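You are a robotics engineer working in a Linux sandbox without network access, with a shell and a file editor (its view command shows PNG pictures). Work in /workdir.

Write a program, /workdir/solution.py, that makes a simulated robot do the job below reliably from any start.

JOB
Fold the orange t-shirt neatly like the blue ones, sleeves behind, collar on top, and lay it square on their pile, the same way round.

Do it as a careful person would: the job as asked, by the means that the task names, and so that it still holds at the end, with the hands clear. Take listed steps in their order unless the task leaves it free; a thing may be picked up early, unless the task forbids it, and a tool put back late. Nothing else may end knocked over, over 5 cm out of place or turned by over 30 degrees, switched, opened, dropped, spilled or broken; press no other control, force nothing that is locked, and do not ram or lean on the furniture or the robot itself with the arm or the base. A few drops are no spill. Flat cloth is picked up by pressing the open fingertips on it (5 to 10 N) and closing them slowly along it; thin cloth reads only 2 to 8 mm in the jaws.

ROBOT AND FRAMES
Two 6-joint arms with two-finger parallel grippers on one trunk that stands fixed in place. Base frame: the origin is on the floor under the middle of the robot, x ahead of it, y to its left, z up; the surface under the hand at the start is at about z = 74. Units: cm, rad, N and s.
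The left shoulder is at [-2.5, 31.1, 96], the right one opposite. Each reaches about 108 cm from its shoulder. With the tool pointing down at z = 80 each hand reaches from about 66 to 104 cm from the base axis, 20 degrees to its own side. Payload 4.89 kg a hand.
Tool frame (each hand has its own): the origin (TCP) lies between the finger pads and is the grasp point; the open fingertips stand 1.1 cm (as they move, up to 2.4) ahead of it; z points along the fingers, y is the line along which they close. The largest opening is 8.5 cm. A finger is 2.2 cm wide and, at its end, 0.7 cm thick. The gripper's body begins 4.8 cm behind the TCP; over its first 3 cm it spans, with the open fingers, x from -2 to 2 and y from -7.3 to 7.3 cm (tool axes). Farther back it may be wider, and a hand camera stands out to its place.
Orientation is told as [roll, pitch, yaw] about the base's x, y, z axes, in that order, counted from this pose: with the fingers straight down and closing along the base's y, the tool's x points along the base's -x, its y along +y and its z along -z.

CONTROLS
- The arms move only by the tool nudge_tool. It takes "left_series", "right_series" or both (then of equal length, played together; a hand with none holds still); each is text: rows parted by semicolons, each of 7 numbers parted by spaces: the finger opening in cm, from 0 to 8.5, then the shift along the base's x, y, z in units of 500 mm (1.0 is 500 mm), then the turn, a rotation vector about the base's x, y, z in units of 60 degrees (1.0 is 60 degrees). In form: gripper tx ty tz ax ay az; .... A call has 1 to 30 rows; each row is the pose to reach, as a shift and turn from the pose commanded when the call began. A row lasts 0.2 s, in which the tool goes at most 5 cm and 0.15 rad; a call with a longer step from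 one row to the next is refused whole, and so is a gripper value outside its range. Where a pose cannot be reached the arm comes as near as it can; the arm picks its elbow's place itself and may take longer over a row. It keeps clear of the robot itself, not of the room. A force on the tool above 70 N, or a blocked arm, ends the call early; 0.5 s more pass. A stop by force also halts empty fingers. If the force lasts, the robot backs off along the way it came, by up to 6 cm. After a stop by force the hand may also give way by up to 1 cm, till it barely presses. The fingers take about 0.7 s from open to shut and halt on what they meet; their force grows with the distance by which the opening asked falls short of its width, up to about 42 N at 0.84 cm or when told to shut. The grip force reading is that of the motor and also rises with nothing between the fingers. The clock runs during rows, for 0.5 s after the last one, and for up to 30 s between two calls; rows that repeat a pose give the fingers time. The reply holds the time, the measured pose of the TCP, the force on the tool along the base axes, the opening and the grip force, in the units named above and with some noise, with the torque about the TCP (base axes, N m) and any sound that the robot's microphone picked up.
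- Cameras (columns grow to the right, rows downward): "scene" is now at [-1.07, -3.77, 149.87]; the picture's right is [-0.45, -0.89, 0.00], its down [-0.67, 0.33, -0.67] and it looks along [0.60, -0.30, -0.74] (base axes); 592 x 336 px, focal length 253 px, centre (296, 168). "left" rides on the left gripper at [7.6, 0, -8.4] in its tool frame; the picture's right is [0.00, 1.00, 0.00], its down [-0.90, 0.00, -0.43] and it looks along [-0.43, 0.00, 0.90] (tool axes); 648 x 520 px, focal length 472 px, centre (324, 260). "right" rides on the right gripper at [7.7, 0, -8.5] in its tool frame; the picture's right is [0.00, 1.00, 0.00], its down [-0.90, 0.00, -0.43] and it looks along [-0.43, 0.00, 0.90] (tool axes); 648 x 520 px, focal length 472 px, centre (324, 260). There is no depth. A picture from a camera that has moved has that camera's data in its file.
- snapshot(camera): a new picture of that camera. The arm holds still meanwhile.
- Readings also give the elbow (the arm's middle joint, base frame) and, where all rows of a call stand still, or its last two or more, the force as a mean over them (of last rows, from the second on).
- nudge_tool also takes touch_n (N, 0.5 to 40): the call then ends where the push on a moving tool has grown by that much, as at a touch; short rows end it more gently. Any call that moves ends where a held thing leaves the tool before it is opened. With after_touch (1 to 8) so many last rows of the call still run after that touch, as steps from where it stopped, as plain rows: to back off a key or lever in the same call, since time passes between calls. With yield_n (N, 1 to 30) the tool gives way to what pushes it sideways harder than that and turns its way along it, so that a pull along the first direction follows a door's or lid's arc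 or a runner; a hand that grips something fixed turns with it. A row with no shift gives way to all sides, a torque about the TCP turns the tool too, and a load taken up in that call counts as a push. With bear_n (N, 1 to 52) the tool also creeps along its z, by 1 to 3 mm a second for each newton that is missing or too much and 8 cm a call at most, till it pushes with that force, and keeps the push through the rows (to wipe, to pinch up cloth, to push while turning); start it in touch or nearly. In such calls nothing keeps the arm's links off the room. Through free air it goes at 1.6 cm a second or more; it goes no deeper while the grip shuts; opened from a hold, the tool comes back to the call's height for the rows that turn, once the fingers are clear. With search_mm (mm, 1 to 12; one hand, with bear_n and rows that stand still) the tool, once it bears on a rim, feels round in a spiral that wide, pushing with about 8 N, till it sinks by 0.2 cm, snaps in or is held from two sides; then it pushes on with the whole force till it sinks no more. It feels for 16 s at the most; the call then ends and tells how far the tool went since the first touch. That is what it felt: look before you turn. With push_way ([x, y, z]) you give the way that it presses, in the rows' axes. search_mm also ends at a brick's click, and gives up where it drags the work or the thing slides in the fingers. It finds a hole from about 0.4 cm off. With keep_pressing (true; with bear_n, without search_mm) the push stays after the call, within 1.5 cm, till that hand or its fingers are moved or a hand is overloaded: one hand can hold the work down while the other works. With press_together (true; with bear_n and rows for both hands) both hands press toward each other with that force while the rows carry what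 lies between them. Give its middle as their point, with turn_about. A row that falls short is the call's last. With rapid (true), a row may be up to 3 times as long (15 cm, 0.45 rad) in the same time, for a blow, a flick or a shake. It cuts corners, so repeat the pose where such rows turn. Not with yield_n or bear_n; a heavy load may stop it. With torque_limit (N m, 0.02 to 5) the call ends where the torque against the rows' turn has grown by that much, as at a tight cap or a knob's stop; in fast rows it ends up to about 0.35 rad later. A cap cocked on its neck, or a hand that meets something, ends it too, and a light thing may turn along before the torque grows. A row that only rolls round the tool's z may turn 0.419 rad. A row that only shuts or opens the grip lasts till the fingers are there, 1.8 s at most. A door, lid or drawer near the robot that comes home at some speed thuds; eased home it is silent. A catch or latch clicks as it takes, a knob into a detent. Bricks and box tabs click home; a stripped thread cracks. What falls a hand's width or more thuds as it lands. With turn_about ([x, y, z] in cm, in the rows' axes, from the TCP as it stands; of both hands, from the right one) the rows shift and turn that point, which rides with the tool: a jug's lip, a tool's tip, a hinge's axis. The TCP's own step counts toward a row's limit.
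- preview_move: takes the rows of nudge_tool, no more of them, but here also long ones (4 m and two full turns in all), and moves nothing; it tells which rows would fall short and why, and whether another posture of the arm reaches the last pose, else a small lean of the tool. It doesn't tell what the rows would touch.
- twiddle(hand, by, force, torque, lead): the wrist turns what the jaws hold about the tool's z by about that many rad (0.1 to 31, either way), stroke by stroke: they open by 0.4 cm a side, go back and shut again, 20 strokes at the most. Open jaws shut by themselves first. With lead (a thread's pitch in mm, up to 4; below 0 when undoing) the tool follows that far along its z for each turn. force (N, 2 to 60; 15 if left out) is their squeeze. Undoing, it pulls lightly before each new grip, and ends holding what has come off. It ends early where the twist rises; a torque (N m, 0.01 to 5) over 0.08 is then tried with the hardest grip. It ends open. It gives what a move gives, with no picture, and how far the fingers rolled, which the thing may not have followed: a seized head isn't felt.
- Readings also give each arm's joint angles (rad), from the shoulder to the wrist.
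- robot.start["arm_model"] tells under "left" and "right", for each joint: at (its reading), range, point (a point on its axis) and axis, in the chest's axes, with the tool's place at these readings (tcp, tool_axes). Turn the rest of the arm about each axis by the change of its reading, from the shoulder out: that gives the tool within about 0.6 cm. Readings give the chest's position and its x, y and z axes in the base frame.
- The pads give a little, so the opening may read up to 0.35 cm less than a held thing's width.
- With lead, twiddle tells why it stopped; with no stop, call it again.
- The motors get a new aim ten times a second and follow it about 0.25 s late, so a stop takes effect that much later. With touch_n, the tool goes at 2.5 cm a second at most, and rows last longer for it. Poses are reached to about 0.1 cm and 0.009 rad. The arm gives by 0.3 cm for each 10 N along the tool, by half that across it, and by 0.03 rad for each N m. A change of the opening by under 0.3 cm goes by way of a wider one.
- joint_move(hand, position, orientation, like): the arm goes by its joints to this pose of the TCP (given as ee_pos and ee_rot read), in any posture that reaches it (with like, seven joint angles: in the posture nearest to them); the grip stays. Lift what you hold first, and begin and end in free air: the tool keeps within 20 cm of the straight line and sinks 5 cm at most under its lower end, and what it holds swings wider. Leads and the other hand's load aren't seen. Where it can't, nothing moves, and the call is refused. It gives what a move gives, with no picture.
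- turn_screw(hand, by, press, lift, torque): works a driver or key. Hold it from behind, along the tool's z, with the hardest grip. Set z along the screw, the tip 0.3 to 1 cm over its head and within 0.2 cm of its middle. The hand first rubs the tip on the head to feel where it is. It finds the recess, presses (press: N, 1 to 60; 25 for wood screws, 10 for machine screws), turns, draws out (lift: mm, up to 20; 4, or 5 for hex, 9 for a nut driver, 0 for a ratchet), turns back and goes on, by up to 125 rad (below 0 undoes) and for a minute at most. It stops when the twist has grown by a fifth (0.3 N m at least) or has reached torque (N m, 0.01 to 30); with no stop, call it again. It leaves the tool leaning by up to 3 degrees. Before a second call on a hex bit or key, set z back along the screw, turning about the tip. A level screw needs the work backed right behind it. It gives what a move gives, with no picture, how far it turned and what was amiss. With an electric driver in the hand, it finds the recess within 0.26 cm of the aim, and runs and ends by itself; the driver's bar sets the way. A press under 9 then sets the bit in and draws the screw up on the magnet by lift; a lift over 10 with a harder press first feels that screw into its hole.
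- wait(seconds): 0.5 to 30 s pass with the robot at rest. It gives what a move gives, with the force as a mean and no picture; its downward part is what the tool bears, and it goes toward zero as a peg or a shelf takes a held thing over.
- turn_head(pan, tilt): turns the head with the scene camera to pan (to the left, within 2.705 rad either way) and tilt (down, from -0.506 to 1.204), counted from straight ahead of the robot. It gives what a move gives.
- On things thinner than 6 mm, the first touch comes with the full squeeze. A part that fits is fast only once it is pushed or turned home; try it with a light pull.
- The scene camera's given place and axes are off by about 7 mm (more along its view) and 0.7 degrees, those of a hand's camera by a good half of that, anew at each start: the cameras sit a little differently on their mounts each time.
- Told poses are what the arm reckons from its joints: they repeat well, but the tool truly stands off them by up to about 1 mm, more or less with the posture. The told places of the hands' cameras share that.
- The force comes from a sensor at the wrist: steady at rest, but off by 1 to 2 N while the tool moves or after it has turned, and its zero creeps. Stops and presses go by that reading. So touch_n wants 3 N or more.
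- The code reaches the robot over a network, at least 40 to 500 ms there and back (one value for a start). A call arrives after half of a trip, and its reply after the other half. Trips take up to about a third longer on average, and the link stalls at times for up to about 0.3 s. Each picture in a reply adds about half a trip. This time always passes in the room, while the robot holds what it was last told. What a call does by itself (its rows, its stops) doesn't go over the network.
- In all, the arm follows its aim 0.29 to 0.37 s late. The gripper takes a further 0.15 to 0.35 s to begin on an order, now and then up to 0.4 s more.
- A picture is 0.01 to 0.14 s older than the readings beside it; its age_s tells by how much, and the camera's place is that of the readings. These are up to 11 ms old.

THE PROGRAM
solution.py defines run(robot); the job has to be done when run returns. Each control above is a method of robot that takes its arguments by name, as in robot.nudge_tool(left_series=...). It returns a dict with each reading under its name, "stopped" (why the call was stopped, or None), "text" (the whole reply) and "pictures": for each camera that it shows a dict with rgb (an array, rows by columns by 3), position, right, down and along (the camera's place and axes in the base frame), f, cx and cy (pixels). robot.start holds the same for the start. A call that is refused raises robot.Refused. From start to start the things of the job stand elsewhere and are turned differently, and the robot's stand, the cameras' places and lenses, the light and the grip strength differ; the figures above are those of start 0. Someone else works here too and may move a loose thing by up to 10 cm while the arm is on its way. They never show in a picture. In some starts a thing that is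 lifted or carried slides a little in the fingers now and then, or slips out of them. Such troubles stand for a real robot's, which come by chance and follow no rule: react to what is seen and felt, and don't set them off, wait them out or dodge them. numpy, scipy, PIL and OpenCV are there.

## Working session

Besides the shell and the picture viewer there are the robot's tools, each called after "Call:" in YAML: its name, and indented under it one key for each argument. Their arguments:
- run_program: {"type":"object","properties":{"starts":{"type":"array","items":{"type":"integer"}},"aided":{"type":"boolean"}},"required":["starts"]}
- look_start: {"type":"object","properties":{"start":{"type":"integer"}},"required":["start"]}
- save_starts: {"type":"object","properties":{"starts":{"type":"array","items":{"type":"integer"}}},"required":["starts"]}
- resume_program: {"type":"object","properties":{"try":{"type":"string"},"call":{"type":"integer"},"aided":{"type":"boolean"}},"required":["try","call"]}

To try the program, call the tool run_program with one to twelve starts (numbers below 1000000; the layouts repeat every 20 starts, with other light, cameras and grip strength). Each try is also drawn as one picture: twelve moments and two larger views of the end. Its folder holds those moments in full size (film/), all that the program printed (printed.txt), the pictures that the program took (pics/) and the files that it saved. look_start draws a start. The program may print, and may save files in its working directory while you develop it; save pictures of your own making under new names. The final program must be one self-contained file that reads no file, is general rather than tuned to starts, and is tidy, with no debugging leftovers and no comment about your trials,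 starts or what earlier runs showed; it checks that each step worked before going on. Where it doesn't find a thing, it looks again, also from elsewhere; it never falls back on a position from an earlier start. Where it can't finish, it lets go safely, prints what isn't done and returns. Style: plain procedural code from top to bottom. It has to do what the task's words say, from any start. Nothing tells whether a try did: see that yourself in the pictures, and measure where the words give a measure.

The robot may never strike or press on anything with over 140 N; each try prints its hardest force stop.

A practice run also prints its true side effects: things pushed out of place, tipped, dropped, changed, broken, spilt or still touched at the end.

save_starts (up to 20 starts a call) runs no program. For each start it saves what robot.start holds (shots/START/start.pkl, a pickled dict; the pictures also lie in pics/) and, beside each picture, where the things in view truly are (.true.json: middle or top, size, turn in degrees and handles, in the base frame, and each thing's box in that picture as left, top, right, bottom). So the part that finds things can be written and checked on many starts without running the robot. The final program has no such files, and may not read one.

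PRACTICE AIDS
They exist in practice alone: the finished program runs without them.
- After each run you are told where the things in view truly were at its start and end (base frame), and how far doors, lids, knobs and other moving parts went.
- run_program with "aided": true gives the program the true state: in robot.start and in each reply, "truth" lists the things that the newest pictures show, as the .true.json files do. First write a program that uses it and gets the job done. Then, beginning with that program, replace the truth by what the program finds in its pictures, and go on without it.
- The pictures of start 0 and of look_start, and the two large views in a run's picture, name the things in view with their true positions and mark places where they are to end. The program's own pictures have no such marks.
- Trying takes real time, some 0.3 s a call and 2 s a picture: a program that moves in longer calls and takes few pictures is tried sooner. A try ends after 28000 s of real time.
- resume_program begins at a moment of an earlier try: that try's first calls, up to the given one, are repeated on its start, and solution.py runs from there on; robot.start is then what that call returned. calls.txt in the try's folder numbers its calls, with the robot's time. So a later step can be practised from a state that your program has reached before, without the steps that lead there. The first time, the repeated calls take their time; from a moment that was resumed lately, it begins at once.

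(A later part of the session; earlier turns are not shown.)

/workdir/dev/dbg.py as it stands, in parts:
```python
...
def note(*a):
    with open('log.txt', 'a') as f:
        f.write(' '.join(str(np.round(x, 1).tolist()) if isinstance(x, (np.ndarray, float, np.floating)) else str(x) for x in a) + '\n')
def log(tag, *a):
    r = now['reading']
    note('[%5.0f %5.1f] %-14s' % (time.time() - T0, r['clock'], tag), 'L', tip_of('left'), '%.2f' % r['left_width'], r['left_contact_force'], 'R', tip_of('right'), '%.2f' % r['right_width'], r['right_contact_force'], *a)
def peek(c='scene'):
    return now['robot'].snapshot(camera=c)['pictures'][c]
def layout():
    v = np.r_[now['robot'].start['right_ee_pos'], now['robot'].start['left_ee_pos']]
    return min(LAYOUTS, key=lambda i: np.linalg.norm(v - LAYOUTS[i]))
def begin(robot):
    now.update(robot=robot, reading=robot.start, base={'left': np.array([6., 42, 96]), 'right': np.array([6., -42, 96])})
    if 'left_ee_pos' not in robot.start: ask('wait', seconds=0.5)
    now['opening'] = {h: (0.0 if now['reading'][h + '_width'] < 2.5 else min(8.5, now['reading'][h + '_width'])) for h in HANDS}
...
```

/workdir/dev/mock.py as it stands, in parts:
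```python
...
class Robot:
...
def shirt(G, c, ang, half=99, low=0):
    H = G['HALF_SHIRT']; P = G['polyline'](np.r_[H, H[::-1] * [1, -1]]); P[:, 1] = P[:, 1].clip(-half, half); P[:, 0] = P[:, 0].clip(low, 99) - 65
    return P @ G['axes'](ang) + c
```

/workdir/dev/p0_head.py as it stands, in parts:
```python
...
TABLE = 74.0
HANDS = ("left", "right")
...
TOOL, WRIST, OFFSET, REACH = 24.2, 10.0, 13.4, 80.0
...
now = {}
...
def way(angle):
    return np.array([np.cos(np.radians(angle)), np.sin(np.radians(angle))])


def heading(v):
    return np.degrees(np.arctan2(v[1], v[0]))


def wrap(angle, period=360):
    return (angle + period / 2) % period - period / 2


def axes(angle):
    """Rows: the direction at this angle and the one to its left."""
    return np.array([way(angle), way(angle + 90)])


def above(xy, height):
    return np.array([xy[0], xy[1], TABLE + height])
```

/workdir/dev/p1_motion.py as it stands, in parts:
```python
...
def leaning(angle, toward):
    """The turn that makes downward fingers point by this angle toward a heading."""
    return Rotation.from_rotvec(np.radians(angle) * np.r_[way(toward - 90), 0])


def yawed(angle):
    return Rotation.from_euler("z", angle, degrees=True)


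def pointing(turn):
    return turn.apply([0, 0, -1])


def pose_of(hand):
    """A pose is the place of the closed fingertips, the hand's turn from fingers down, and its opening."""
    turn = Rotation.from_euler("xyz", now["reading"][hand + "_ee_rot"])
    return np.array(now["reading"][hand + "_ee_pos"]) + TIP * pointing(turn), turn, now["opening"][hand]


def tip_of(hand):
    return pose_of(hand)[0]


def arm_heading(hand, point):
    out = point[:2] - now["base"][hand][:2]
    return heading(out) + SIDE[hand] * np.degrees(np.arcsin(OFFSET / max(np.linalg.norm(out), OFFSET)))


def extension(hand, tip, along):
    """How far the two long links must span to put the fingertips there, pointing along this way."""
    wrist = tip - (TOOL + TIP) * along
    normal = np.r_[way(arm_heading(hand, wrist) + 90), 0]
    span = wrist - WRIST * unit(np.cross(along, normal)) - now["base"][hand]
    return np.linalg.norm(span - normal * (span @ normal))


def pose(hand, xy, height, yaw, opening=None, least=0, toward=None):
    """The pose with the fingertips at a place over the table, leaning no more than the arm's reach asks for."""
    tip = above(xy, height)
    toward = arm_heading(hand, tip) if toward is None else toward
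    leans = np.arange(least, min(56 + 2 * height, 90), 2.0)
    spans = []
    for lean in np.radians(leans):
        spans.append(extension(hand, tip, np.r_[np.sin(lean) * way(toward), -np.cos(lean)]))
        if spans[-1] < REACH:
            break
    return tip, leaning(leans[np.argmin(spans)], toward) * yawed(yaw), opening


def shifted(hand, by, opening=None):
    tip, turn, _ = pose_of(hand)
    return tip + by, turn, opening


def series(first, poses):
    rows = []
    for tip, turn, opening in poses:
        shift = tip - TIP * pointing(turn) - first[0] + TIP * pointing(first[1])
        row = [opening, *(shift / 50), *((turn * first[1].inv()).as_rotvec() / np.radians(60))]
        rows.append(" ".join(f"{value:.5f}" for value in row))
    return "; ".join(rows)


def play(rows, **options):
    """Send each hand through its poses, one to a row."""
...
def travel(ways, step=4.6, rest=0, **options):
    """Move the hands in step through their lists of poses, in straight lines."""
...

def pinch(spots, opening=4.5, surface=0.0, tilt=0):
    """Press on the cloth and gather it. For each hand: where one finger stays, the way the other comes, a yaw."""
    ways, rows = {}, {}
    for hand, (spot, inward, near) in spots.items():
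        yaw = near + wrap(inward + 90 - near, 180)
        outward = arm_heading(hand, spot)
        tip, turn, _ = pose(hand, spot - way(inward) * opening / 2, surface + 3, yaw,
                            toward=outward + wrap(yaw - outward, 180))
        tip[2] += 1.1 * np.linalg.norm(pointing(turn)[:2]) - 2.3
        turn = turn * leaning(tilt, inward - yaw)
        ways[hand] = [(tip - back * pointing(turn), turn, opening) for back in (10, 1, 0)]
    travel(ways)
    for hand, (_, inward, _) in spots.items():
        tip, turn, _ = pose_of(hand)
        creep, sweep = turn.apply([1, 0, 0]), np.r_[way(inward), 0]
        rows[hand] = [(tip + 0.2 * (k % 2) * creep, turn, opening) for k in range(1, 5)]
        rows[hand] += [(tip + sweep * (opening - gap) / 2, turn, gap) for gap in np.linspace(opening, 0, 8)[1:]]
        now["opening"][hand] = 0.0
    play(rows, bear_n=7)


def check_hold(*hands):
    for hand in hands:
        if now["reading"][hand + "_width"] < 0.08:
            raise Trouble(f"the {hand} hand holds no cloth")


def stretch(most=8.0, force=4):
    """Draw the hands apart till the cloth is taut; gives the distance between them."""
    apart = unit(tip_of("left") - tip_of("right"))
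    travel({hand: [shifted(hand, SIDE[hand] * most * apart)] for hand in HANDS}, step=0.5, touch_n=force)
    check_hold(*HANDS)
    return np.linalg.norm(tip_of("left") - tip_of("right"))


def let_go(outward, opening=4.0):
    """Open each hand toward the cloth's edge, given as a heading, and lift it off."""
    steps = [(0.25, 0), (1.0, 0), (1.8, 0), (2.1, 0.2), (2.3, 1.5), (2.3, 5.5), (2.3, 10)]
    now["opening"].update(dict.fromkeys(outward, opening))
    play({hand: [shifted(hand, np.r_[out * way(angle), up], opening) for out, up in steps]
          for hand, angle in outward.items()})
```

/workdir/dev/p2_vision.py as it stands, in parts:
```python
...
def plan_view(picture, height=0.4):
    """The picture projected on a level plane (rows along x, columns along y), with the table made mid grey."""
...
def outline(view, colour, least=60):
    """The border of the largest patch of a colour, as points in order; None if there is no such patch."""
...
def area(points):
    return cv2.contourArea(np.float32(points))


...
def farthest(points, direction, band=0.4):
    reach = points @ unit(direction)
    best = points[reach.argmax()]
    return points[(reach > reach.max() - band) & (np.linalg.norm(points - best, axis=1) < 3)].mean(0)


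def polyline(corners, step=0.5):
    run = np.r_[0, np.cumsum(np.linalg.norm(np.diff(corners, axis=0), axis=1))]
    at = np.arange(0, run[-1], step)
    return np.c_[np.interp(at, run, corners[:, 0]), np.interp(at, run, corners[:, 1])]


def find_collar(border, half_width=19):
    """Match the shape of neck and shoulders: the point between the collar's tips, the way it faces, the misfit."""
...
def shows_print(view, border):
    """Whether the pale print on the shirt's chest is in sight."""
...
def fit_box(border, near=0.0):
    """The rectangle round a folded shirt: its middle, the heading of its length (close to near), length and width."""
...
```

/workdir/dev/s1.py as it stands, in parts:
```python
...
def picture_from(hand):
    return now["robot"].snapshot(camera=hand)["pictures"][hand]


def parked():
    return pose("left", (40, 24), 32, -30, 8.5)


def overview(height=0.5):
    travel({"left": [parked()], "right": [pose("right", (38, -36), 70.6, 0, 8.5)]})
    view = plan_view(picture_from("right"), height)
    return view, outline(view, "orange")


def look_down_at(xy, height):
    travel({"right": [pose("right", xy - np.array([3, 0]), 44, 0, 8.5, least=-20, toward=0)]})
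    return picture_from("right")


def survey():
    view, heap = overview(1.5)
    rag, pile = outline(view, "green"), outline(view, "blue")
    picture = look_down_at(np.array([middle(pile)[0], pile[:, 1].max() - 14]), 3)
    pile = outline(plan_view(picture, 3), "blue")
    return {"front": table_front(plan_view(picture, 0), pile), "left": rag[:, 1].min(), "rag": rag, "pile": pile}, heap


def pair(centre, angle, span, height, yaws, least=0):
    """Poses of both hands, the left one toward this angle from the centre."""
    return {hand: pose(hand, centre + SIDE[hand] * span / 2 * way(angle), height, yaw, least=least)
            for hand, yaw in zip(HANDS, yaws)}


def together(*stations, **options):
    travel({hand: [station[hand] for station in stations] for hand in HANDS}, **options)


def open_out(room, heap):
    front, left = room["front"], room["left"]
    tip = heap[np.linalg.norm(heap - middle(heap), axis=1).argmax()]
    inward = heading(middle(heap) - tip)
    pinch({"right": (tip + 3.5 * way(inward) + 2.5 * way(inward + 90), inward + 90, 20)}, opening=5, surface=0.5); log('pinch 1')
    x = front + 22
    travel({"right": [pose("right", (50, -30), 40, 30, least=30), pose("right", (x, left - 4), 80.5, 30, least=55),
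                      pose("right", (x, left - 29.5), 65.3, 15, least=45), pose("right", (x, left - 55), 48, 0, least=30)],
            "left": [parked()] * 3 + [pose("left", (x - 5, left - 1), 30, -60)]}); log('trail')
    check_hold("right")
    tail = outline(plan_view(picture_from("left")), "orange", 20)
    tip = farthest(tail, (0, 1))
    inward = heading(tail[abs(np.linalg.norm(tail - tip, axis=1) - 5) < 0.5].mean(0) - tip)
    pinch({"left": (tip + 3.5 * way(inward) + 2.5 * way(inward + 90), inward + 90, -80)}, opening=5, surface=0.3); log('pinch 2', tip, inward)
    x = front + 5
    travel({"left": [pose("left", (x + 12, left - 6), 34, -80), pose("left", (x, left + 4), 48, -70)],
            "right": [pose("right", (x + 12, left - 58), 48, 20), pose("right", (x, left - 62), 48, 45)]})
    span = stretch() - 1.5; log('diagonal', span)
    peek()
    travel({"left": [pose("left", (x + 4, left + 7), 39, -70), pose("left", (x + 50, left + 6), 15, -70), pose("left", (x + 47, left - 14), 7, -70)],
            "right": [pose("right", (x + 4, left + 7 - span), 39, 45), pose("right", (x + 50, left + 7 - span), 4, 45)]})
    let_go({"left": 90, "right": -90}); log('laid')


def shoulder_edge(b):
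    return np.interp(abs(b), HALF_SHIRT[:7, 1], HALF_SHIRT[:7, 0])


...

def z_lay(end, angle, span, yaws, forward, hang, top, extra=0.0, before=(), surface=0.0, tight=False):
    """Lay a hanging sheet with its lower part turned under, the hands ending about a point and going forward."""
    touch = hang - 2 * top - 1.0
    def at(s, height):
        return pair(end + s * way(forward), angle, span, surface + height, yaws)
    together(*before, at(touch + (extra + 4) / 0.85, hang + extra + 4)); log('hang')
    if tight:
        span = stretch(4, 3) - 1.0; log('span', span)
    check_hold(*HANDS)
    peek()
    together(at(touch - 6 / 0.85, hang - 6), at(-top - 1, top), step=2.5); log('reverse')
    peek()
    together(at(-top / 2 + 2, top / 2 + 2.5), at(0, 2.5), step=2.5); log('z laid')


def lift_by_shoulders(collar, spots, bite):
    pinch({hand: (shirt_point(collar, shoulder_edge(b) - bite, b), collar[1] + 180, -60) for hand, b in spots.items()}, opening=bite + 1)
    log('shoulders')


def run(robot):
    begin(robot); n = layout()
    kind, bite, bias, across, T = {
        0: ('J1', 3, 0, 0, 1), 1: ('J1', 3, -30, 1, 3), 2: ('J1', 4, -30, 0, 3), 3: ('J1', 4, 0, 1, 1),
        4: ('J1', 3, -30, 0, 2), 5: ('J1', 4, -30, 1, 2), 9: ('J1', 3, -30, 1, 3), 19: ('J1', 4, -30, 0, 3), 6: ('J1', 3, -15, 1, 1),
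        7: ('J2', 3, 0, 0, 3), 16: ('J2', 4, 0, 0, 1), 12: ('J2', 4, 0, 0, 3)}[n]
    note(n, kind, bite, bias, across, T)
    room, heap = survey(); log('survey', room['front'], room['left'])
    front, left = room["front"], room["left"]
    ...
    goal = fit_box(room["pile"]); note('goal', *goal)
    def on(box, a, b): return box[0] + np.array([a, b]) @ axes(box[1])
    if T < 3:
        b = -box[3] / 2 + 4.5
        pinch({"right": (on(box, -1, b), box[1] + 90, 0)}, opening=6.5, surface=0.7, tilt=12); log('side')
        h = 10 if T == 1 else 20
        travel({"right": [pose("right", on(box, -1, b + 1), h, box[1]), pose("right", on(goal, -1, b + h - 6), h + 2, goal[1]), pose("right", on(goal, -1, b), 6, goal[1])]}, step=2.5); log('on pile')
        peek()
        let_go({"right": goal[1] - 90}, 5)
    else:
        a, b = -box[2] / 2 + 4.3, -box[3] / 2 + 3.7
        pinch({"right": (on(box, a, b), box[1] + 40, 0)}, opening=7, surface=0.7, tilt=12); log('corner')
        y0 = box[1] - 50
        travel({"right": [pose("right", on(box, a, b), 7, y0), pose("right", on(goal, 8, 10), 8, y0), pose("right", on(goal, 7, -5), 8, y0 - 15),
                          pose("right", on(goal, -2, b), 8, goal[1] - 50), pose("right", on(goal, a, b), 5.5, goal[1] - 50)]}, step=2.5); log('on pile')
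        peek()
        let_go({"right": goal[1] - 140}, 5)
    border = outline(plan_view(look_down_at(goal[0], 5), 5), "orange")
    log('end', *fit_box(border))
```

View /workdir/pics/b.png

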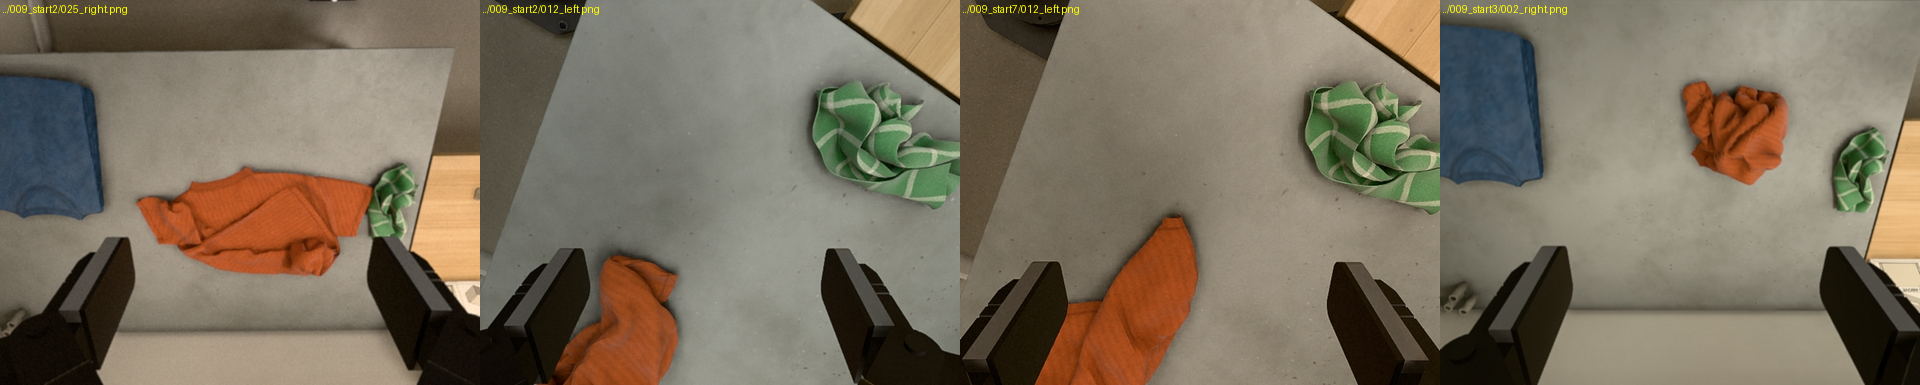

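```bash
cd /workdir/dev; python - <<'EOF'
s=open('p1_motion.py').read()
a=s.index('def pinch('); b=s.index('def check_hold')
s=s[:a]+'''def pinch(spots, opening=4.5, surface=0.0, tilt=0, even=False):
    """Press on the cloth and gather it at a spot: from both sides if even, else one finger sweeps in from the edge.

    For each hand: the spot, the heading along which the fingers close on it, and roughly the yaw wanted.
    """
    ways, rows = {}, {}
    sweep = 0 if even else opening / 2
    for hand, (spot, inward, near) in spots.items():
        yaw = near + wrap(inward + 90 - near, 180)
        outward = arm_heading(hand, spot)
        tip, turn, _ = pose(hand, spot - sweep * way(inward), surface + 3, yaw,
                            toward=outward + wrap(yaw - outward, 180))
        tip[2] += 1.1 * np.linalg.norm(pointing(turn)[:2]) - 2.4
        turn = turn * leaning(tilt, inward - yaw)
        ways[hand] = [(tip - back * pointing(turn), turn, opening) for back in (10, 1, 0)]
    travel(ways)
    for hand, (_, inward, _) in spots.items():
        tip, turn, _ = pose_of(hand)
        creep, along = turn.apply([0.2, 0, 0]), np.r_[sweep * way(inward), 0]
        parts = np.r_[np.zeros(4), np.linspace(0, 1, 10), 1, 1]
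        rows[hand] = [(tip + part * along + (1 - k % 2) * creep, turn, opening * (1 - part))
                      for k, part in enumerate(parts)]
        now["opening"][hand] = 0.0
    play(rows, bear_n=7)


'''+s[b:]
open('p1_motion.py','w').write(s)
s=open('s1.py').read()
s=s.replace('pinch({"right": (tip + 3.5 * way(inward) + 2.5 * way(inward + 90), inward + 90, 20)}, opening=5, surface=0.5)','pinch({"right": (tip + 4.5 * way(inward), inward + 90, 20)}, opening=7, surface=0.2, even=True)')
s=s.replace('pinch({"left": (tip + 3.5 * way(inward) + 2.5 * way(inward + 90), inward + 90, -80)}, opening=5, surface=0.3)','pinch({"left": (tip + 4 * way(inward), inward + 90, -80)}, opening=6, surface=0.2, even=True)')
s=s.replace('x + 50','x + 47').replace('(x + 47, left - 14)','(x + 45, left - 14)').replace('span = stretch() - 1.5','span = stretch(8, 3) - 1.5')
s=s[:s.index('def run(')]+'''def on(box, a, b):
    return box[0] + np.array([a, b]) @ axes(box[1])


def towing_path(start, pull, goal, final, length=27.5):
    """A curve for the towed corner, and the heading of the shirt's diagonal on the way, that ends as wanted."""
    t = np.linspace(0, 1, 61)[:, None]
    def tow(swing):
        a, b = start + 25 * way(pull), goal - swing * way(final - 30)
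        path = (1 - t) ** 3 * start + 3 * t * (1 - t) ** 2 * a + 3 * t * t * (1 - t) * b + t ** 3 * goal
        tail, pulls = start - length * way(pull), []
        for point in path:
            pulls.append(pull + wrap(heading(point - tail) - pull))
            tail = point - length * way(pulls[-1])
        return path, pulls
    return min(map(tow, range(0, 100)), key=lambda tried: abs(tried[1][-1] - final))


def run(robot):
    begin(robot); n = layout()
    across, hp, drop, lean = {
        0: (1, 90, 5, 40), 1: (0, 90, 5, 40), 2: (1, 60, 5, 0), 3: (0, 60, 5, 0),
        4: (1, 60, 8, 40), 5: (0, 60, 8, 40), 9: (1, 90, 8, 0), 19: (0, 90, 8, 0), 6: (2, 90, 2, 40),
        7: (2, 60, 2, 0), 16: (1, 60, 5, 40), 12: (2, 60, 5, 40)}[n]
    note(n, across, hp, drop, lean)
    room, heap = survey(); log('survey', room['front'], room['left'])
    front, left = room["front"], room["left"]
    open_out(room, heap)
    view, border = overview()
    collar = find_collar(border); log('collar', *collar, area(border), shows_print(view, border))
    if collar[2] > 0.55:
        return
    B, bite = 15.6, 3.5
    hang = shoulder_edge(B) - bite
    lift_by_shoulders(collar, {"left": -B, "right": 20}, bite)
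    x, y = max(front + 3, 37), left - 8
    def both(x, h):
        return {"left": pose("left", (x, y), h, -100), "right": pose("right", (x, y - np.sqrt(35.5 ** 2 - drop ** 2)), h + drop, -90)}
    together({h: shifted(h, [3, 3, 15]) for h in HANDS}, both(x + 8, 53), both(x, 64), rest=4); log('hanging')
    check_hold(*HANDS)
    together(both(x + 45, 24), step=3.5); log('semi'); peek()
    travel({"right": [shifted("right", [-0.3, 0, 0], 8.5), shifted("right", [-0.6, 0, 0]), shifted("right", [-1, 0, 1]), shifted("right", [-2, 0, 5]), pose("right", (x + 3, y - 15), 42, 0)]})
    border = outline(plan_view(picture_from("right")), "orange")
    near = border[border[:, 0] < border[:, 0].min() + 16]
    corner = farthest(near, (-1, 0.7))
    ring = near[abs(np.linalg.norm(near - corner, axis=1) - (23.5 - B)) < 0.3]
    p = ring[ring[:, 1].argmin()]
    inward = heading(p - corner) + 90; log('hem', corner, p, inward)
    inward = np.clip(inward, -5, 20)
    pinch({"right": (p + bite * way(inward), inward, -90)}, opening=bite + 1); log('hem pinch', p)
    span = hang - bite
    xf = max(front + 2, 31)
    c = left - 9.5 - span / 2 - 1.5
    first = {"left": shifted("left", [0, -3, 4]), "right": pose("right", (x, y - 14), 26, -90)}
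    def at(x, h): return pair(np.array([x, c]), 90, span, h, (0, 0))
    together(first, pair(np.array([x + 16, left - 28]), 45, span - 3, 46, (-45, -45)), at(xf, 55))
    span = stretch(4, 3) - 1.5; log('span', span)
    together(at(xf + 4, 40), at(xf + 24, 22), at(xf + 44, 2.5), step=3.5); log('face down')
    shoulder = tip_of("left")[:2]
    let_go({"left": 90})
    travel({"left": [pose("left", (xf + 14, left - 16), 50, 0, 8.5)]}); peek('left')
    start, end = tip_of("right")[:2], shoulder - [0, 3.0]
    travel({"left": [parked()], "right": [pose("right", start + part * (end - start), h, 0) for part, h in ((0.3, 19), (0.55, 25), (0.8, 15), (1, 3.5))]}); log('hem over')
    let_go({"right": 90})
    view, border = overview(1.0)
    edge = border[border[:, 0] > end[0] - 3]
    top, fold = farthest(edge, (1, 0.6)), farthest(edge, (1, -1)); log('half', top, fold, end)
    angle = heading(top - fold)
    u, v = axes(angle)
    hem = fold + u * ((end - fold) @ u + 2)
    if across == 1:
        pinch({"left": (hem - 3 * u + 3.5 * v, angle + 90, -90), "right": (fold + 3 * u + 3.5 * v, angle + 90, 90)}, opening=5.5, surface=0.5, tilt=10)
        yaws, outs = (hp - 180, hp), (hp + 90, hp + 90)
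    elif across == 0:
        pinch({"left": (hem - 3.5 * u + 2 * v, angle + 180, 0), "right": (fold + 4 * u + 2 * v, angle, 0)}, opening=8, surface=0.5, tilt=8)
        yaws, outs = (hp - 90, hp - 90), (hp, hp + 180)
    else:
        pinch({"left": (hem - 3 * u + 3.2 * v, angle + 135, -45), "right": (fold + 3.2 * u + 3.2 * v, angle + 45, 45)}, opening=7, surface=0.5, tilt=10)
        yaws, outs = (hp - 135, hp - 45), (hp + 45, hp + 135)
    log('edge pinch')
    span = np.linalg.norm(tip_of("left") - tip_of("right")) + 1
    c = (tip_of("left") + tip_of("right"))[:2] / 2
    end = np.array([xf + 9, left - 24]) if hp == 90 else np.array([xf + 16, left - 20])
    first = pair(c - [14, 0], 90, span, 30, np.add(yaws, 90 - hp))
    z_lay(end, hp, span, yaws, hp + 90, 35.5, 25.0, 13.5, (first,), least=lean)
    let_go(dict(zip(HANDS, outs)))
    travel({"left": [parked()]})
    border = outline(plan_view(look_down_at(end - 13 * way(hp + 90) + 3 * way(hp), 1.5), 1.5), "orange")
    box = fit_box(border, hp); log('package', *box)
    if box[2] > 46 or box[3] > 40: return
    goal = fit_box(room["pile"]); note('goal', *goal)
    pull = box[1] - 142
    corner = farthest(border, way(box[1] - 135))
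    spot = corner - 5 * way(pull)
    pinch({"right": (spot, pull + 180, pull + 90)}, opening=7, surface=0.7, tilt=12); log('corner')
    target = on(goal, -goal[2] / 2, -goal[3] / 2) - 4.5 * way(goal[1] - 142)
    path, pulls = towing_path(spot, pull, target, goal[1] - 142); note('path', path[::10], np.array(pulls[::10]))
    travel({"right": [pose("right", p, 8 if i < 20 else 6, a + 90) for i, (p, a) in enumerate(zip(path[::3], pulls[::3]))]}, step=3.5); log('on pile')
    peek()
    let_go({"right": goal[1] - 142}, 5)
    border = outline(plan_view(look_down_at(goal[0], 5), 5), "orange")
    log('end', *fit_box(border))
'''
s=s.replace('surface=0.0, tight=False):','surface=0.0, tight=False, least=0):').replace('''    def at(s, height):
        return pair(end + s * way(forward), angle, span, surface + height, yaws)''','''    def at(s, height, lean=0):
        poses = pair(end + s * way(forward), angle, span, surface + height, yaws)
        return {h: (p[0], leaning(lean * (1 if h == "left" else 0.5), forward + 180) * p[1], None) for h, p in poses.items()}''').replace('at(-top / 2 + 2, top / 2 + 2.5), at(0, 2.5)','at(-top / 2 + 2, top / 2 + 2.5, least / 2), at(0, 3, least)')
open('s2.py','w').write(s)
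EOF
cat p0_head.py p1_motion.py p2_vision.py dbg.py s2.py > ../solution.py
cat > m1.py <<'EOF'
from mock import *
import os
for n in (0,9,19,4,7):
    G={}; exec(open('../solution.py').read(),G); G['note']=lambda *a: print(*[np.round(x,1).tolist() if isinstance(x,(np.ndarray,float)) else x for x in a])
    m=n if n not in (7,) else 1
    pics=['../runs/008_start%d/pics/002_right.png'%m,'../runs/008_start%d/pics/005_right.png'%(m if m!=9 else 0),'../runs/005_start1/pics/008_left.png',shirt(G,(56,-48),-140)]
    pics+= [shirt(G,(105,-20),12),shirt(G,(64,-5),90,14),shirt(G,(64+10*(n==19),-5),90,14,29)]
    pics+=[shirt(G,(62,-10),90 if n in (0,9,19) else 60,14,29),shirt(G,(70,-85),0,14,29)]
    G['run'](Robot(n,pics,G))
EOF
python m1.py | sed 's/\[0.0, 0.0, 0.0\]//g' | cut -c1-220 | grep -E "^[0-9]|REACH|end|path|half|edge|Trace|Error"
```

```text
0 1 90 5 40
   REACH left 82.6 [ 81. -15. 104.]
[    1 105.2] half           L [40.0, 24.0, 106.0] 8.50  R [38.0, -36.0, 144.6] 8.50  [77.6, -9.1] [77.7, -40.9] [77.4, -17.4]
   REACH left 84.8 [ 79. -16.  87.]
   REACH left 83.3 [ 77. -18.  78.]
[    1 113.8] edge pinch     L [74.1, -18.4, 75.3] 0.50  R [74.2, -37.9, 75.1] 0.50 
path [[72.6, -41.9], [78.0, -52.6], [79.0, -64.2], [75.6, -75.9], [68.0, -87.0], [56.3, -96.4], [40.6, -103.4]] [-52.0, -56.1, -66.0, -79.8, -96.2, -114.2, -132.9]
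[    1 156.4] end            L [40.0, 24.0, 106.0] 8.50  R [49.8, -90.4, 118.0] 8.50  [52.0, -84.7] 0.0 35.6 27.8
9 1 90 8 0
   REACH left 82.8 [ 81. -23. 104.]
[    1 106.6] half           L [40.0, 24.0, 106.0] 8.50  R [38.0, -36.0, 144.6] 8.50  [77.6, -9.1] [77.7, -40.9] [77.4, -25.4]
   REACH left 83.1 [ 77. -25.  78.]
   REACH left 83.2 [ 77. -25.  78.]
[    1 115.2] edge pinch     L [74.2, -26.4, 75.6] 0.50  R [74.2, -37.9, 75.1] 0.50 
path [[72.6, -41.9], [78.0, -52.6], [79.0, -64.2], [75.6, -75.9], [68.0, -87.0], [56.3, -96.4], [40.6, -103.4]] [-52.0, -56.1, -66.0, -79.8, -96.2, -114.2, -132.9]
[    1 158.0] end            L [40.0, 24.0, 106.0] 8.50  R [49.8, -90.4, 118.0] 8.50  [52.0, -84.7] 0.0 35.6 27.8
19 0 90 8 0
   REACH left 82.5 [ 87. -13. 104.]
[    0 105.0] half           L [40.0, 24.0, 106.0] 8.50  R [38.0, -36.0, 144.6] 8.50  [87.6, -9.1] [87.7, -40.9] [85.8, -15.8]
[    0 113.8] edge pinch     L [85.6, -17.3, 75.4] 0.50  R [85.7, -36.9, 75.1] 0.50 
path [[72.6, -41.9], [81.1, -51.5], [88.9, -60.5], [92.9, -69.0], [89.7, -77.2], [76.1, -85.0], [48.8, -92.7]] [-52.0, -50.6, -50.1, -54.6, -68.8, -98.5, -137.9]
[    1 154.2] end            L [40.0, 24.0, 106.0] 8.50  R [59.4, -80.5, 118.0] 8.50  [52.0, -84.7] 0.0 35.6 27.8
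4 1 60 8 40
   REACH left 82.4 [ 82. -10. 104.]
[    0 103.8] half           L [40.0, 24.0, 106.0] 8.50  R [38.0, -36.0, 144.6] 8.50  [77.6, -9.1] [77.7, -40.9] [75.0, -11.8]
   REACH left 85.5 [ 79. -13.  87.]
   REACH left 82.8 [ 77. -13.  77.]
[    0 112.4] edge pinch     L [74.1, -12.8, 75.1] 0.50  R [74.2, -37.9, 75.1] 0.50 
path [[55.4, -42.9], [58.2, -54.2], [61.4, -63.7], [62.8, -71.9], [59.7, -79.4], [49.7, -86.7], [30.5, -94.5]] [-81.9, -79.8, -77.2, -78.3, -86.8, -105.6, -131.6]
[    1 151.4] end            L [40.0, 24.0, 106.0] 8.50  R [39.4, -81.2, 118.0] 8.50  [52.0, -84.7] 0.0 35.6 27.8
7 2 60 2 0
   REACH left 82.9 [ 82.  -9. 104.]
[    0 105.2] half           L [40.0, 24.0, 106.0] 8.50  R [38.0, -36.0, 144.6] 8.50  [77.6, -9.1] [77.7, -40.9] [77.8, -11.0]
[    0 113.8] edge pinch     L [74.4, -12.0, 75.1] 0.50  R [74.5, -37.7, 75.1] 0.50 
path [[55.4, -42.9], [61.3, -54.1], [71.5, -63.3], [80.1, -71.3], [81.3, -78.7], [69.1, -86.2], [37.7, -94.5]] [-81.9, -74.4, -62.1, -55.6, -61.9, -90.4, -138.2]
[    1 155.0] end            L [40.0, 24.0, 106.0] 8.50  R [48.2, -82.7, 118.0] 8.50  [52.0, -84.7] 0.0 35.6 27.8
```

```bash
cd /workdir/dev; python - <<'EOF'
s=open('p1_motion.py').read()
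a=s.index('def pose(hand'); b=s.index('def series')
s=s[:a]+'''def within_reach(hand, tip, turn, toward=None):
    """The turn, leaned outward by as much as the arm needs to put the fingertips there."""
    toward = arm_heading(hand, tip) if toward is None else toward
    tried = []
    for lean in range(0, int(min(52 + 2 * (tip[2] - TABLE), 90)), 2):
        leaned = leaning(lean, toward) * turn
        tried.append((extension(hand, tip, pointing(leaned)), lean, leaned))
        if tried[-1][0] < REACH:
            break
    return min(tried)[2]


def pose(hand, xy, height, yaw, opening=None, least=0, toward=None):
    """The pose with the fingertips at a place over the table, leaning outward by at least so much."""
    tip = above(xy, height)
    toward = arm_heading(hand, tip) if toward is None else toward
    return tip, within_reach(hand, tip, leaning(least, toward) * yawed(yaw), toward), opening


def shifted(hand, by, opening=None):
    tip, turn, _ = pose_of(hand)
    return tip + by, within_reach(hand, tip + by, turn), opening


'''+s[b:]
a=s.index('        tip, turn, _ = pose(hand, spot - sweep'); b=s.index('        ways[hand] = [(tip - back')
s=s[:a]+'''        tip = above(spot - sweep * way(inward), surface + 0.6)
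        turn = within_reach(hand, above(spot, -1), leaning(tilt, inward) * yawed(yaw), outward + wrap(yaw - outward, 180))
        tip[2] += 1.1 * abs(turn.apply([1, 0, 0])[2])
'''+s[b:]
a=s.index('    steps = [(0.25, 0)')
s=s[:a]+'''    steps = [(0.25, 0), (1.0, 0), (1.8, 0), (2.1, 0.2), (2.3, 1.5), (2.3, 10)]
    travel({hand: [shifted(hand, np.r_[out * way(angle), up], opening) for out, up in steps]
            for hand, angle in outward.items()})


'''
open('p1_motion.py','w').write(s)
s=open('s2.py').read()
a=s.index('    t = np.linspace(0, 1, 61)'); b=s.index('        tail, pulls =')
s=s[:a]+'''    u, v = axes(final + 142)
    def tow(swing):
        path = np.array([start, start + 12 * way(pull), goal + (swing + 2) * u + 24 * v, goal + swing * u, goal])
        for _ in range(3):
            path = np.r_[path[:1], np.stack([0.75 * path[:-1] + 0.25 * path[1:], 0.25 * path[:-1] + 0.75 * path[1:]], 1).reshape(-1, 2), path[-1:]]
        path = polyline(path[::-1], 1.0)[::-1]
'''+s[b:]
s=s.replace('range(0, 100)','range(0, 50)').replace('zip(path[::3], pulls[::3])','zip(path[::-3][::-1], pulls[::-3][::-1])').replace('8 if i < 20 else 6','8 if np.linalg.norm(p - target) > 1 else 6').replace('np.array(pulls[::10])','np.array(pulls[::-10])')
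s=s.replace('at(xf + 4, 40), at(xf + 24, 22), at(xf + 44, 2.5)','at(xf + 2, 39), at(xf + 21, 22), at(xf + 40, 2.5)')
open('s2.py','w').write(s)
EOF
cat p0_head.py p1_motion.py p2_vision.py dbg.py s2.py > ../solution.py
python m1.py | sed 's/\[0.0, 0.0, 0.0\]//g' | cut -c1-260 | grep -E "^[0-9]|REACH|path|goal|Trace|Error"
```

```text
0 1 90 5 40
   REACH left 83.3 [ 79. -15.  87.]
   REACH left 82.2 [ 77. -18.  78.]
goal [52.8, -90.4] 9.2 35.3 27.2
path [[72.8, -42.2], [77.5, -50.7], [74.2, -60.1], [69.1, -68.7], [65.9, -78.1], [65.4, -88.0], [62.4, -97.3], [53.4, -101.3], [43.6, -102.9]] [-132.5, -117.9, -101.0, -91.6, -92.0, -87.0, -74.7, -59.2, -52.0]
9 1 90 8 0
   REACH left 82.2 [ 77. -25.  78.]
   REACH left 82.3 [ 77. -25.  78.]
goal [52.8, -90.4] 9.2 35.3 27.2
path [[72.8, -42.2], [77.5, -50.7], [74.2, -60.1], [69.1, -68.7], [65.9, -78.1], [65.4, -88.0], [62.4, -97.3], [53.4, -101.3], [43.6, -102.9]] [-132.5, -117.9, -101.0, -91.6, -92.0, -87.0, -74.7, -59.2, -52.0]
19 0 90 8 0
goal [62.4, -80.5] 4.1 36.0 27.9
path [[72.6, -42.0], [78.5, -50.1], [81.6, -59.5], [82.7, -69.5], [82.8, -79.5], [78.1, -87.9], [68.7, -91.1], [58.8, -91.9], [48.8, -92.7]] [-137.5, -122.9, -104.9, -86.1, -72.9, -66.0, -58.5, -52.7, -52.0]
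4 1 60 8 40
   REACH left 84.7 [ 79. -12.  87.]
   REACH left 82.2 [ 77. -13.  78.]
goal [42.4, -81.2] 10.4 35.4 27.4
path [[55.4, -43.3], [56.6, -53.2], [56.1, -63.2], [56.5, -73.2], [56.5, -83.1], [50.0, -90.3], [40.3, -92.7], [30.5, -94.5]] [-131.9, -117.5, -100.3, -87.6, -86.2, -85.5, -82.3, -81.9]
7 2 60 2 0
goal [51.2, -82.7] 3.7 35.6 27.5
path [[55.4, -42.9], [57.4, -52.7], [63.7, -60.4], [70.2, -67.9], [72.7, -77.4], [70.8, -87.0], [62.5, -92.2], [52.6, -93.6], [42.7, -94.2]] [-138.2, -123.7, -105.7, -86.7, -72.2, -66.0, -67.2, -76.6, -81.9]
```

```bash
cd /workdir/dev; python - <<'EOF'
s=open('p1_motion.py').read()
s=s.replace('''        ways[hand] = [(tip - back * pointing(turn), turn, opening) for back in (10, 1, 0)]
''','''        high = tip - 10 * pointing(turn)
        ways[hand] = [(high, within_reach(hand, high, turn), opening), (tip + [0, 0, 1], turn, None), (tip, turn, None)]
''')
open('p1_motion.py','w').write(s)
s=open('s2.py').read()
s=s.replace('(hem - 3 * u + 3.5 * v, angle + 90, -90)','(hem - 3 * u + 3.5 * v, angle + 110, -90)').replace('yaws, outs = (hp - 180, hp)','yaws, outs = (hp - 160, hp)')
open('s2.py','w').write(s)
EOF
cat p0_head.py p1_motion.py p2_vision.py dbg.py s2.py > ../solution.py
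python m1.py | sed 's/\[0.0, 0.0, 0.0\]//g' | cut -c1-260 | grep -E "^[0-9]|REACH|Trace|Error"
```

```text
0 1 90 5 40
9 1 90 8 0
19 0 90 8 0
4 1 60 8 40
7 2 60 2 0
```

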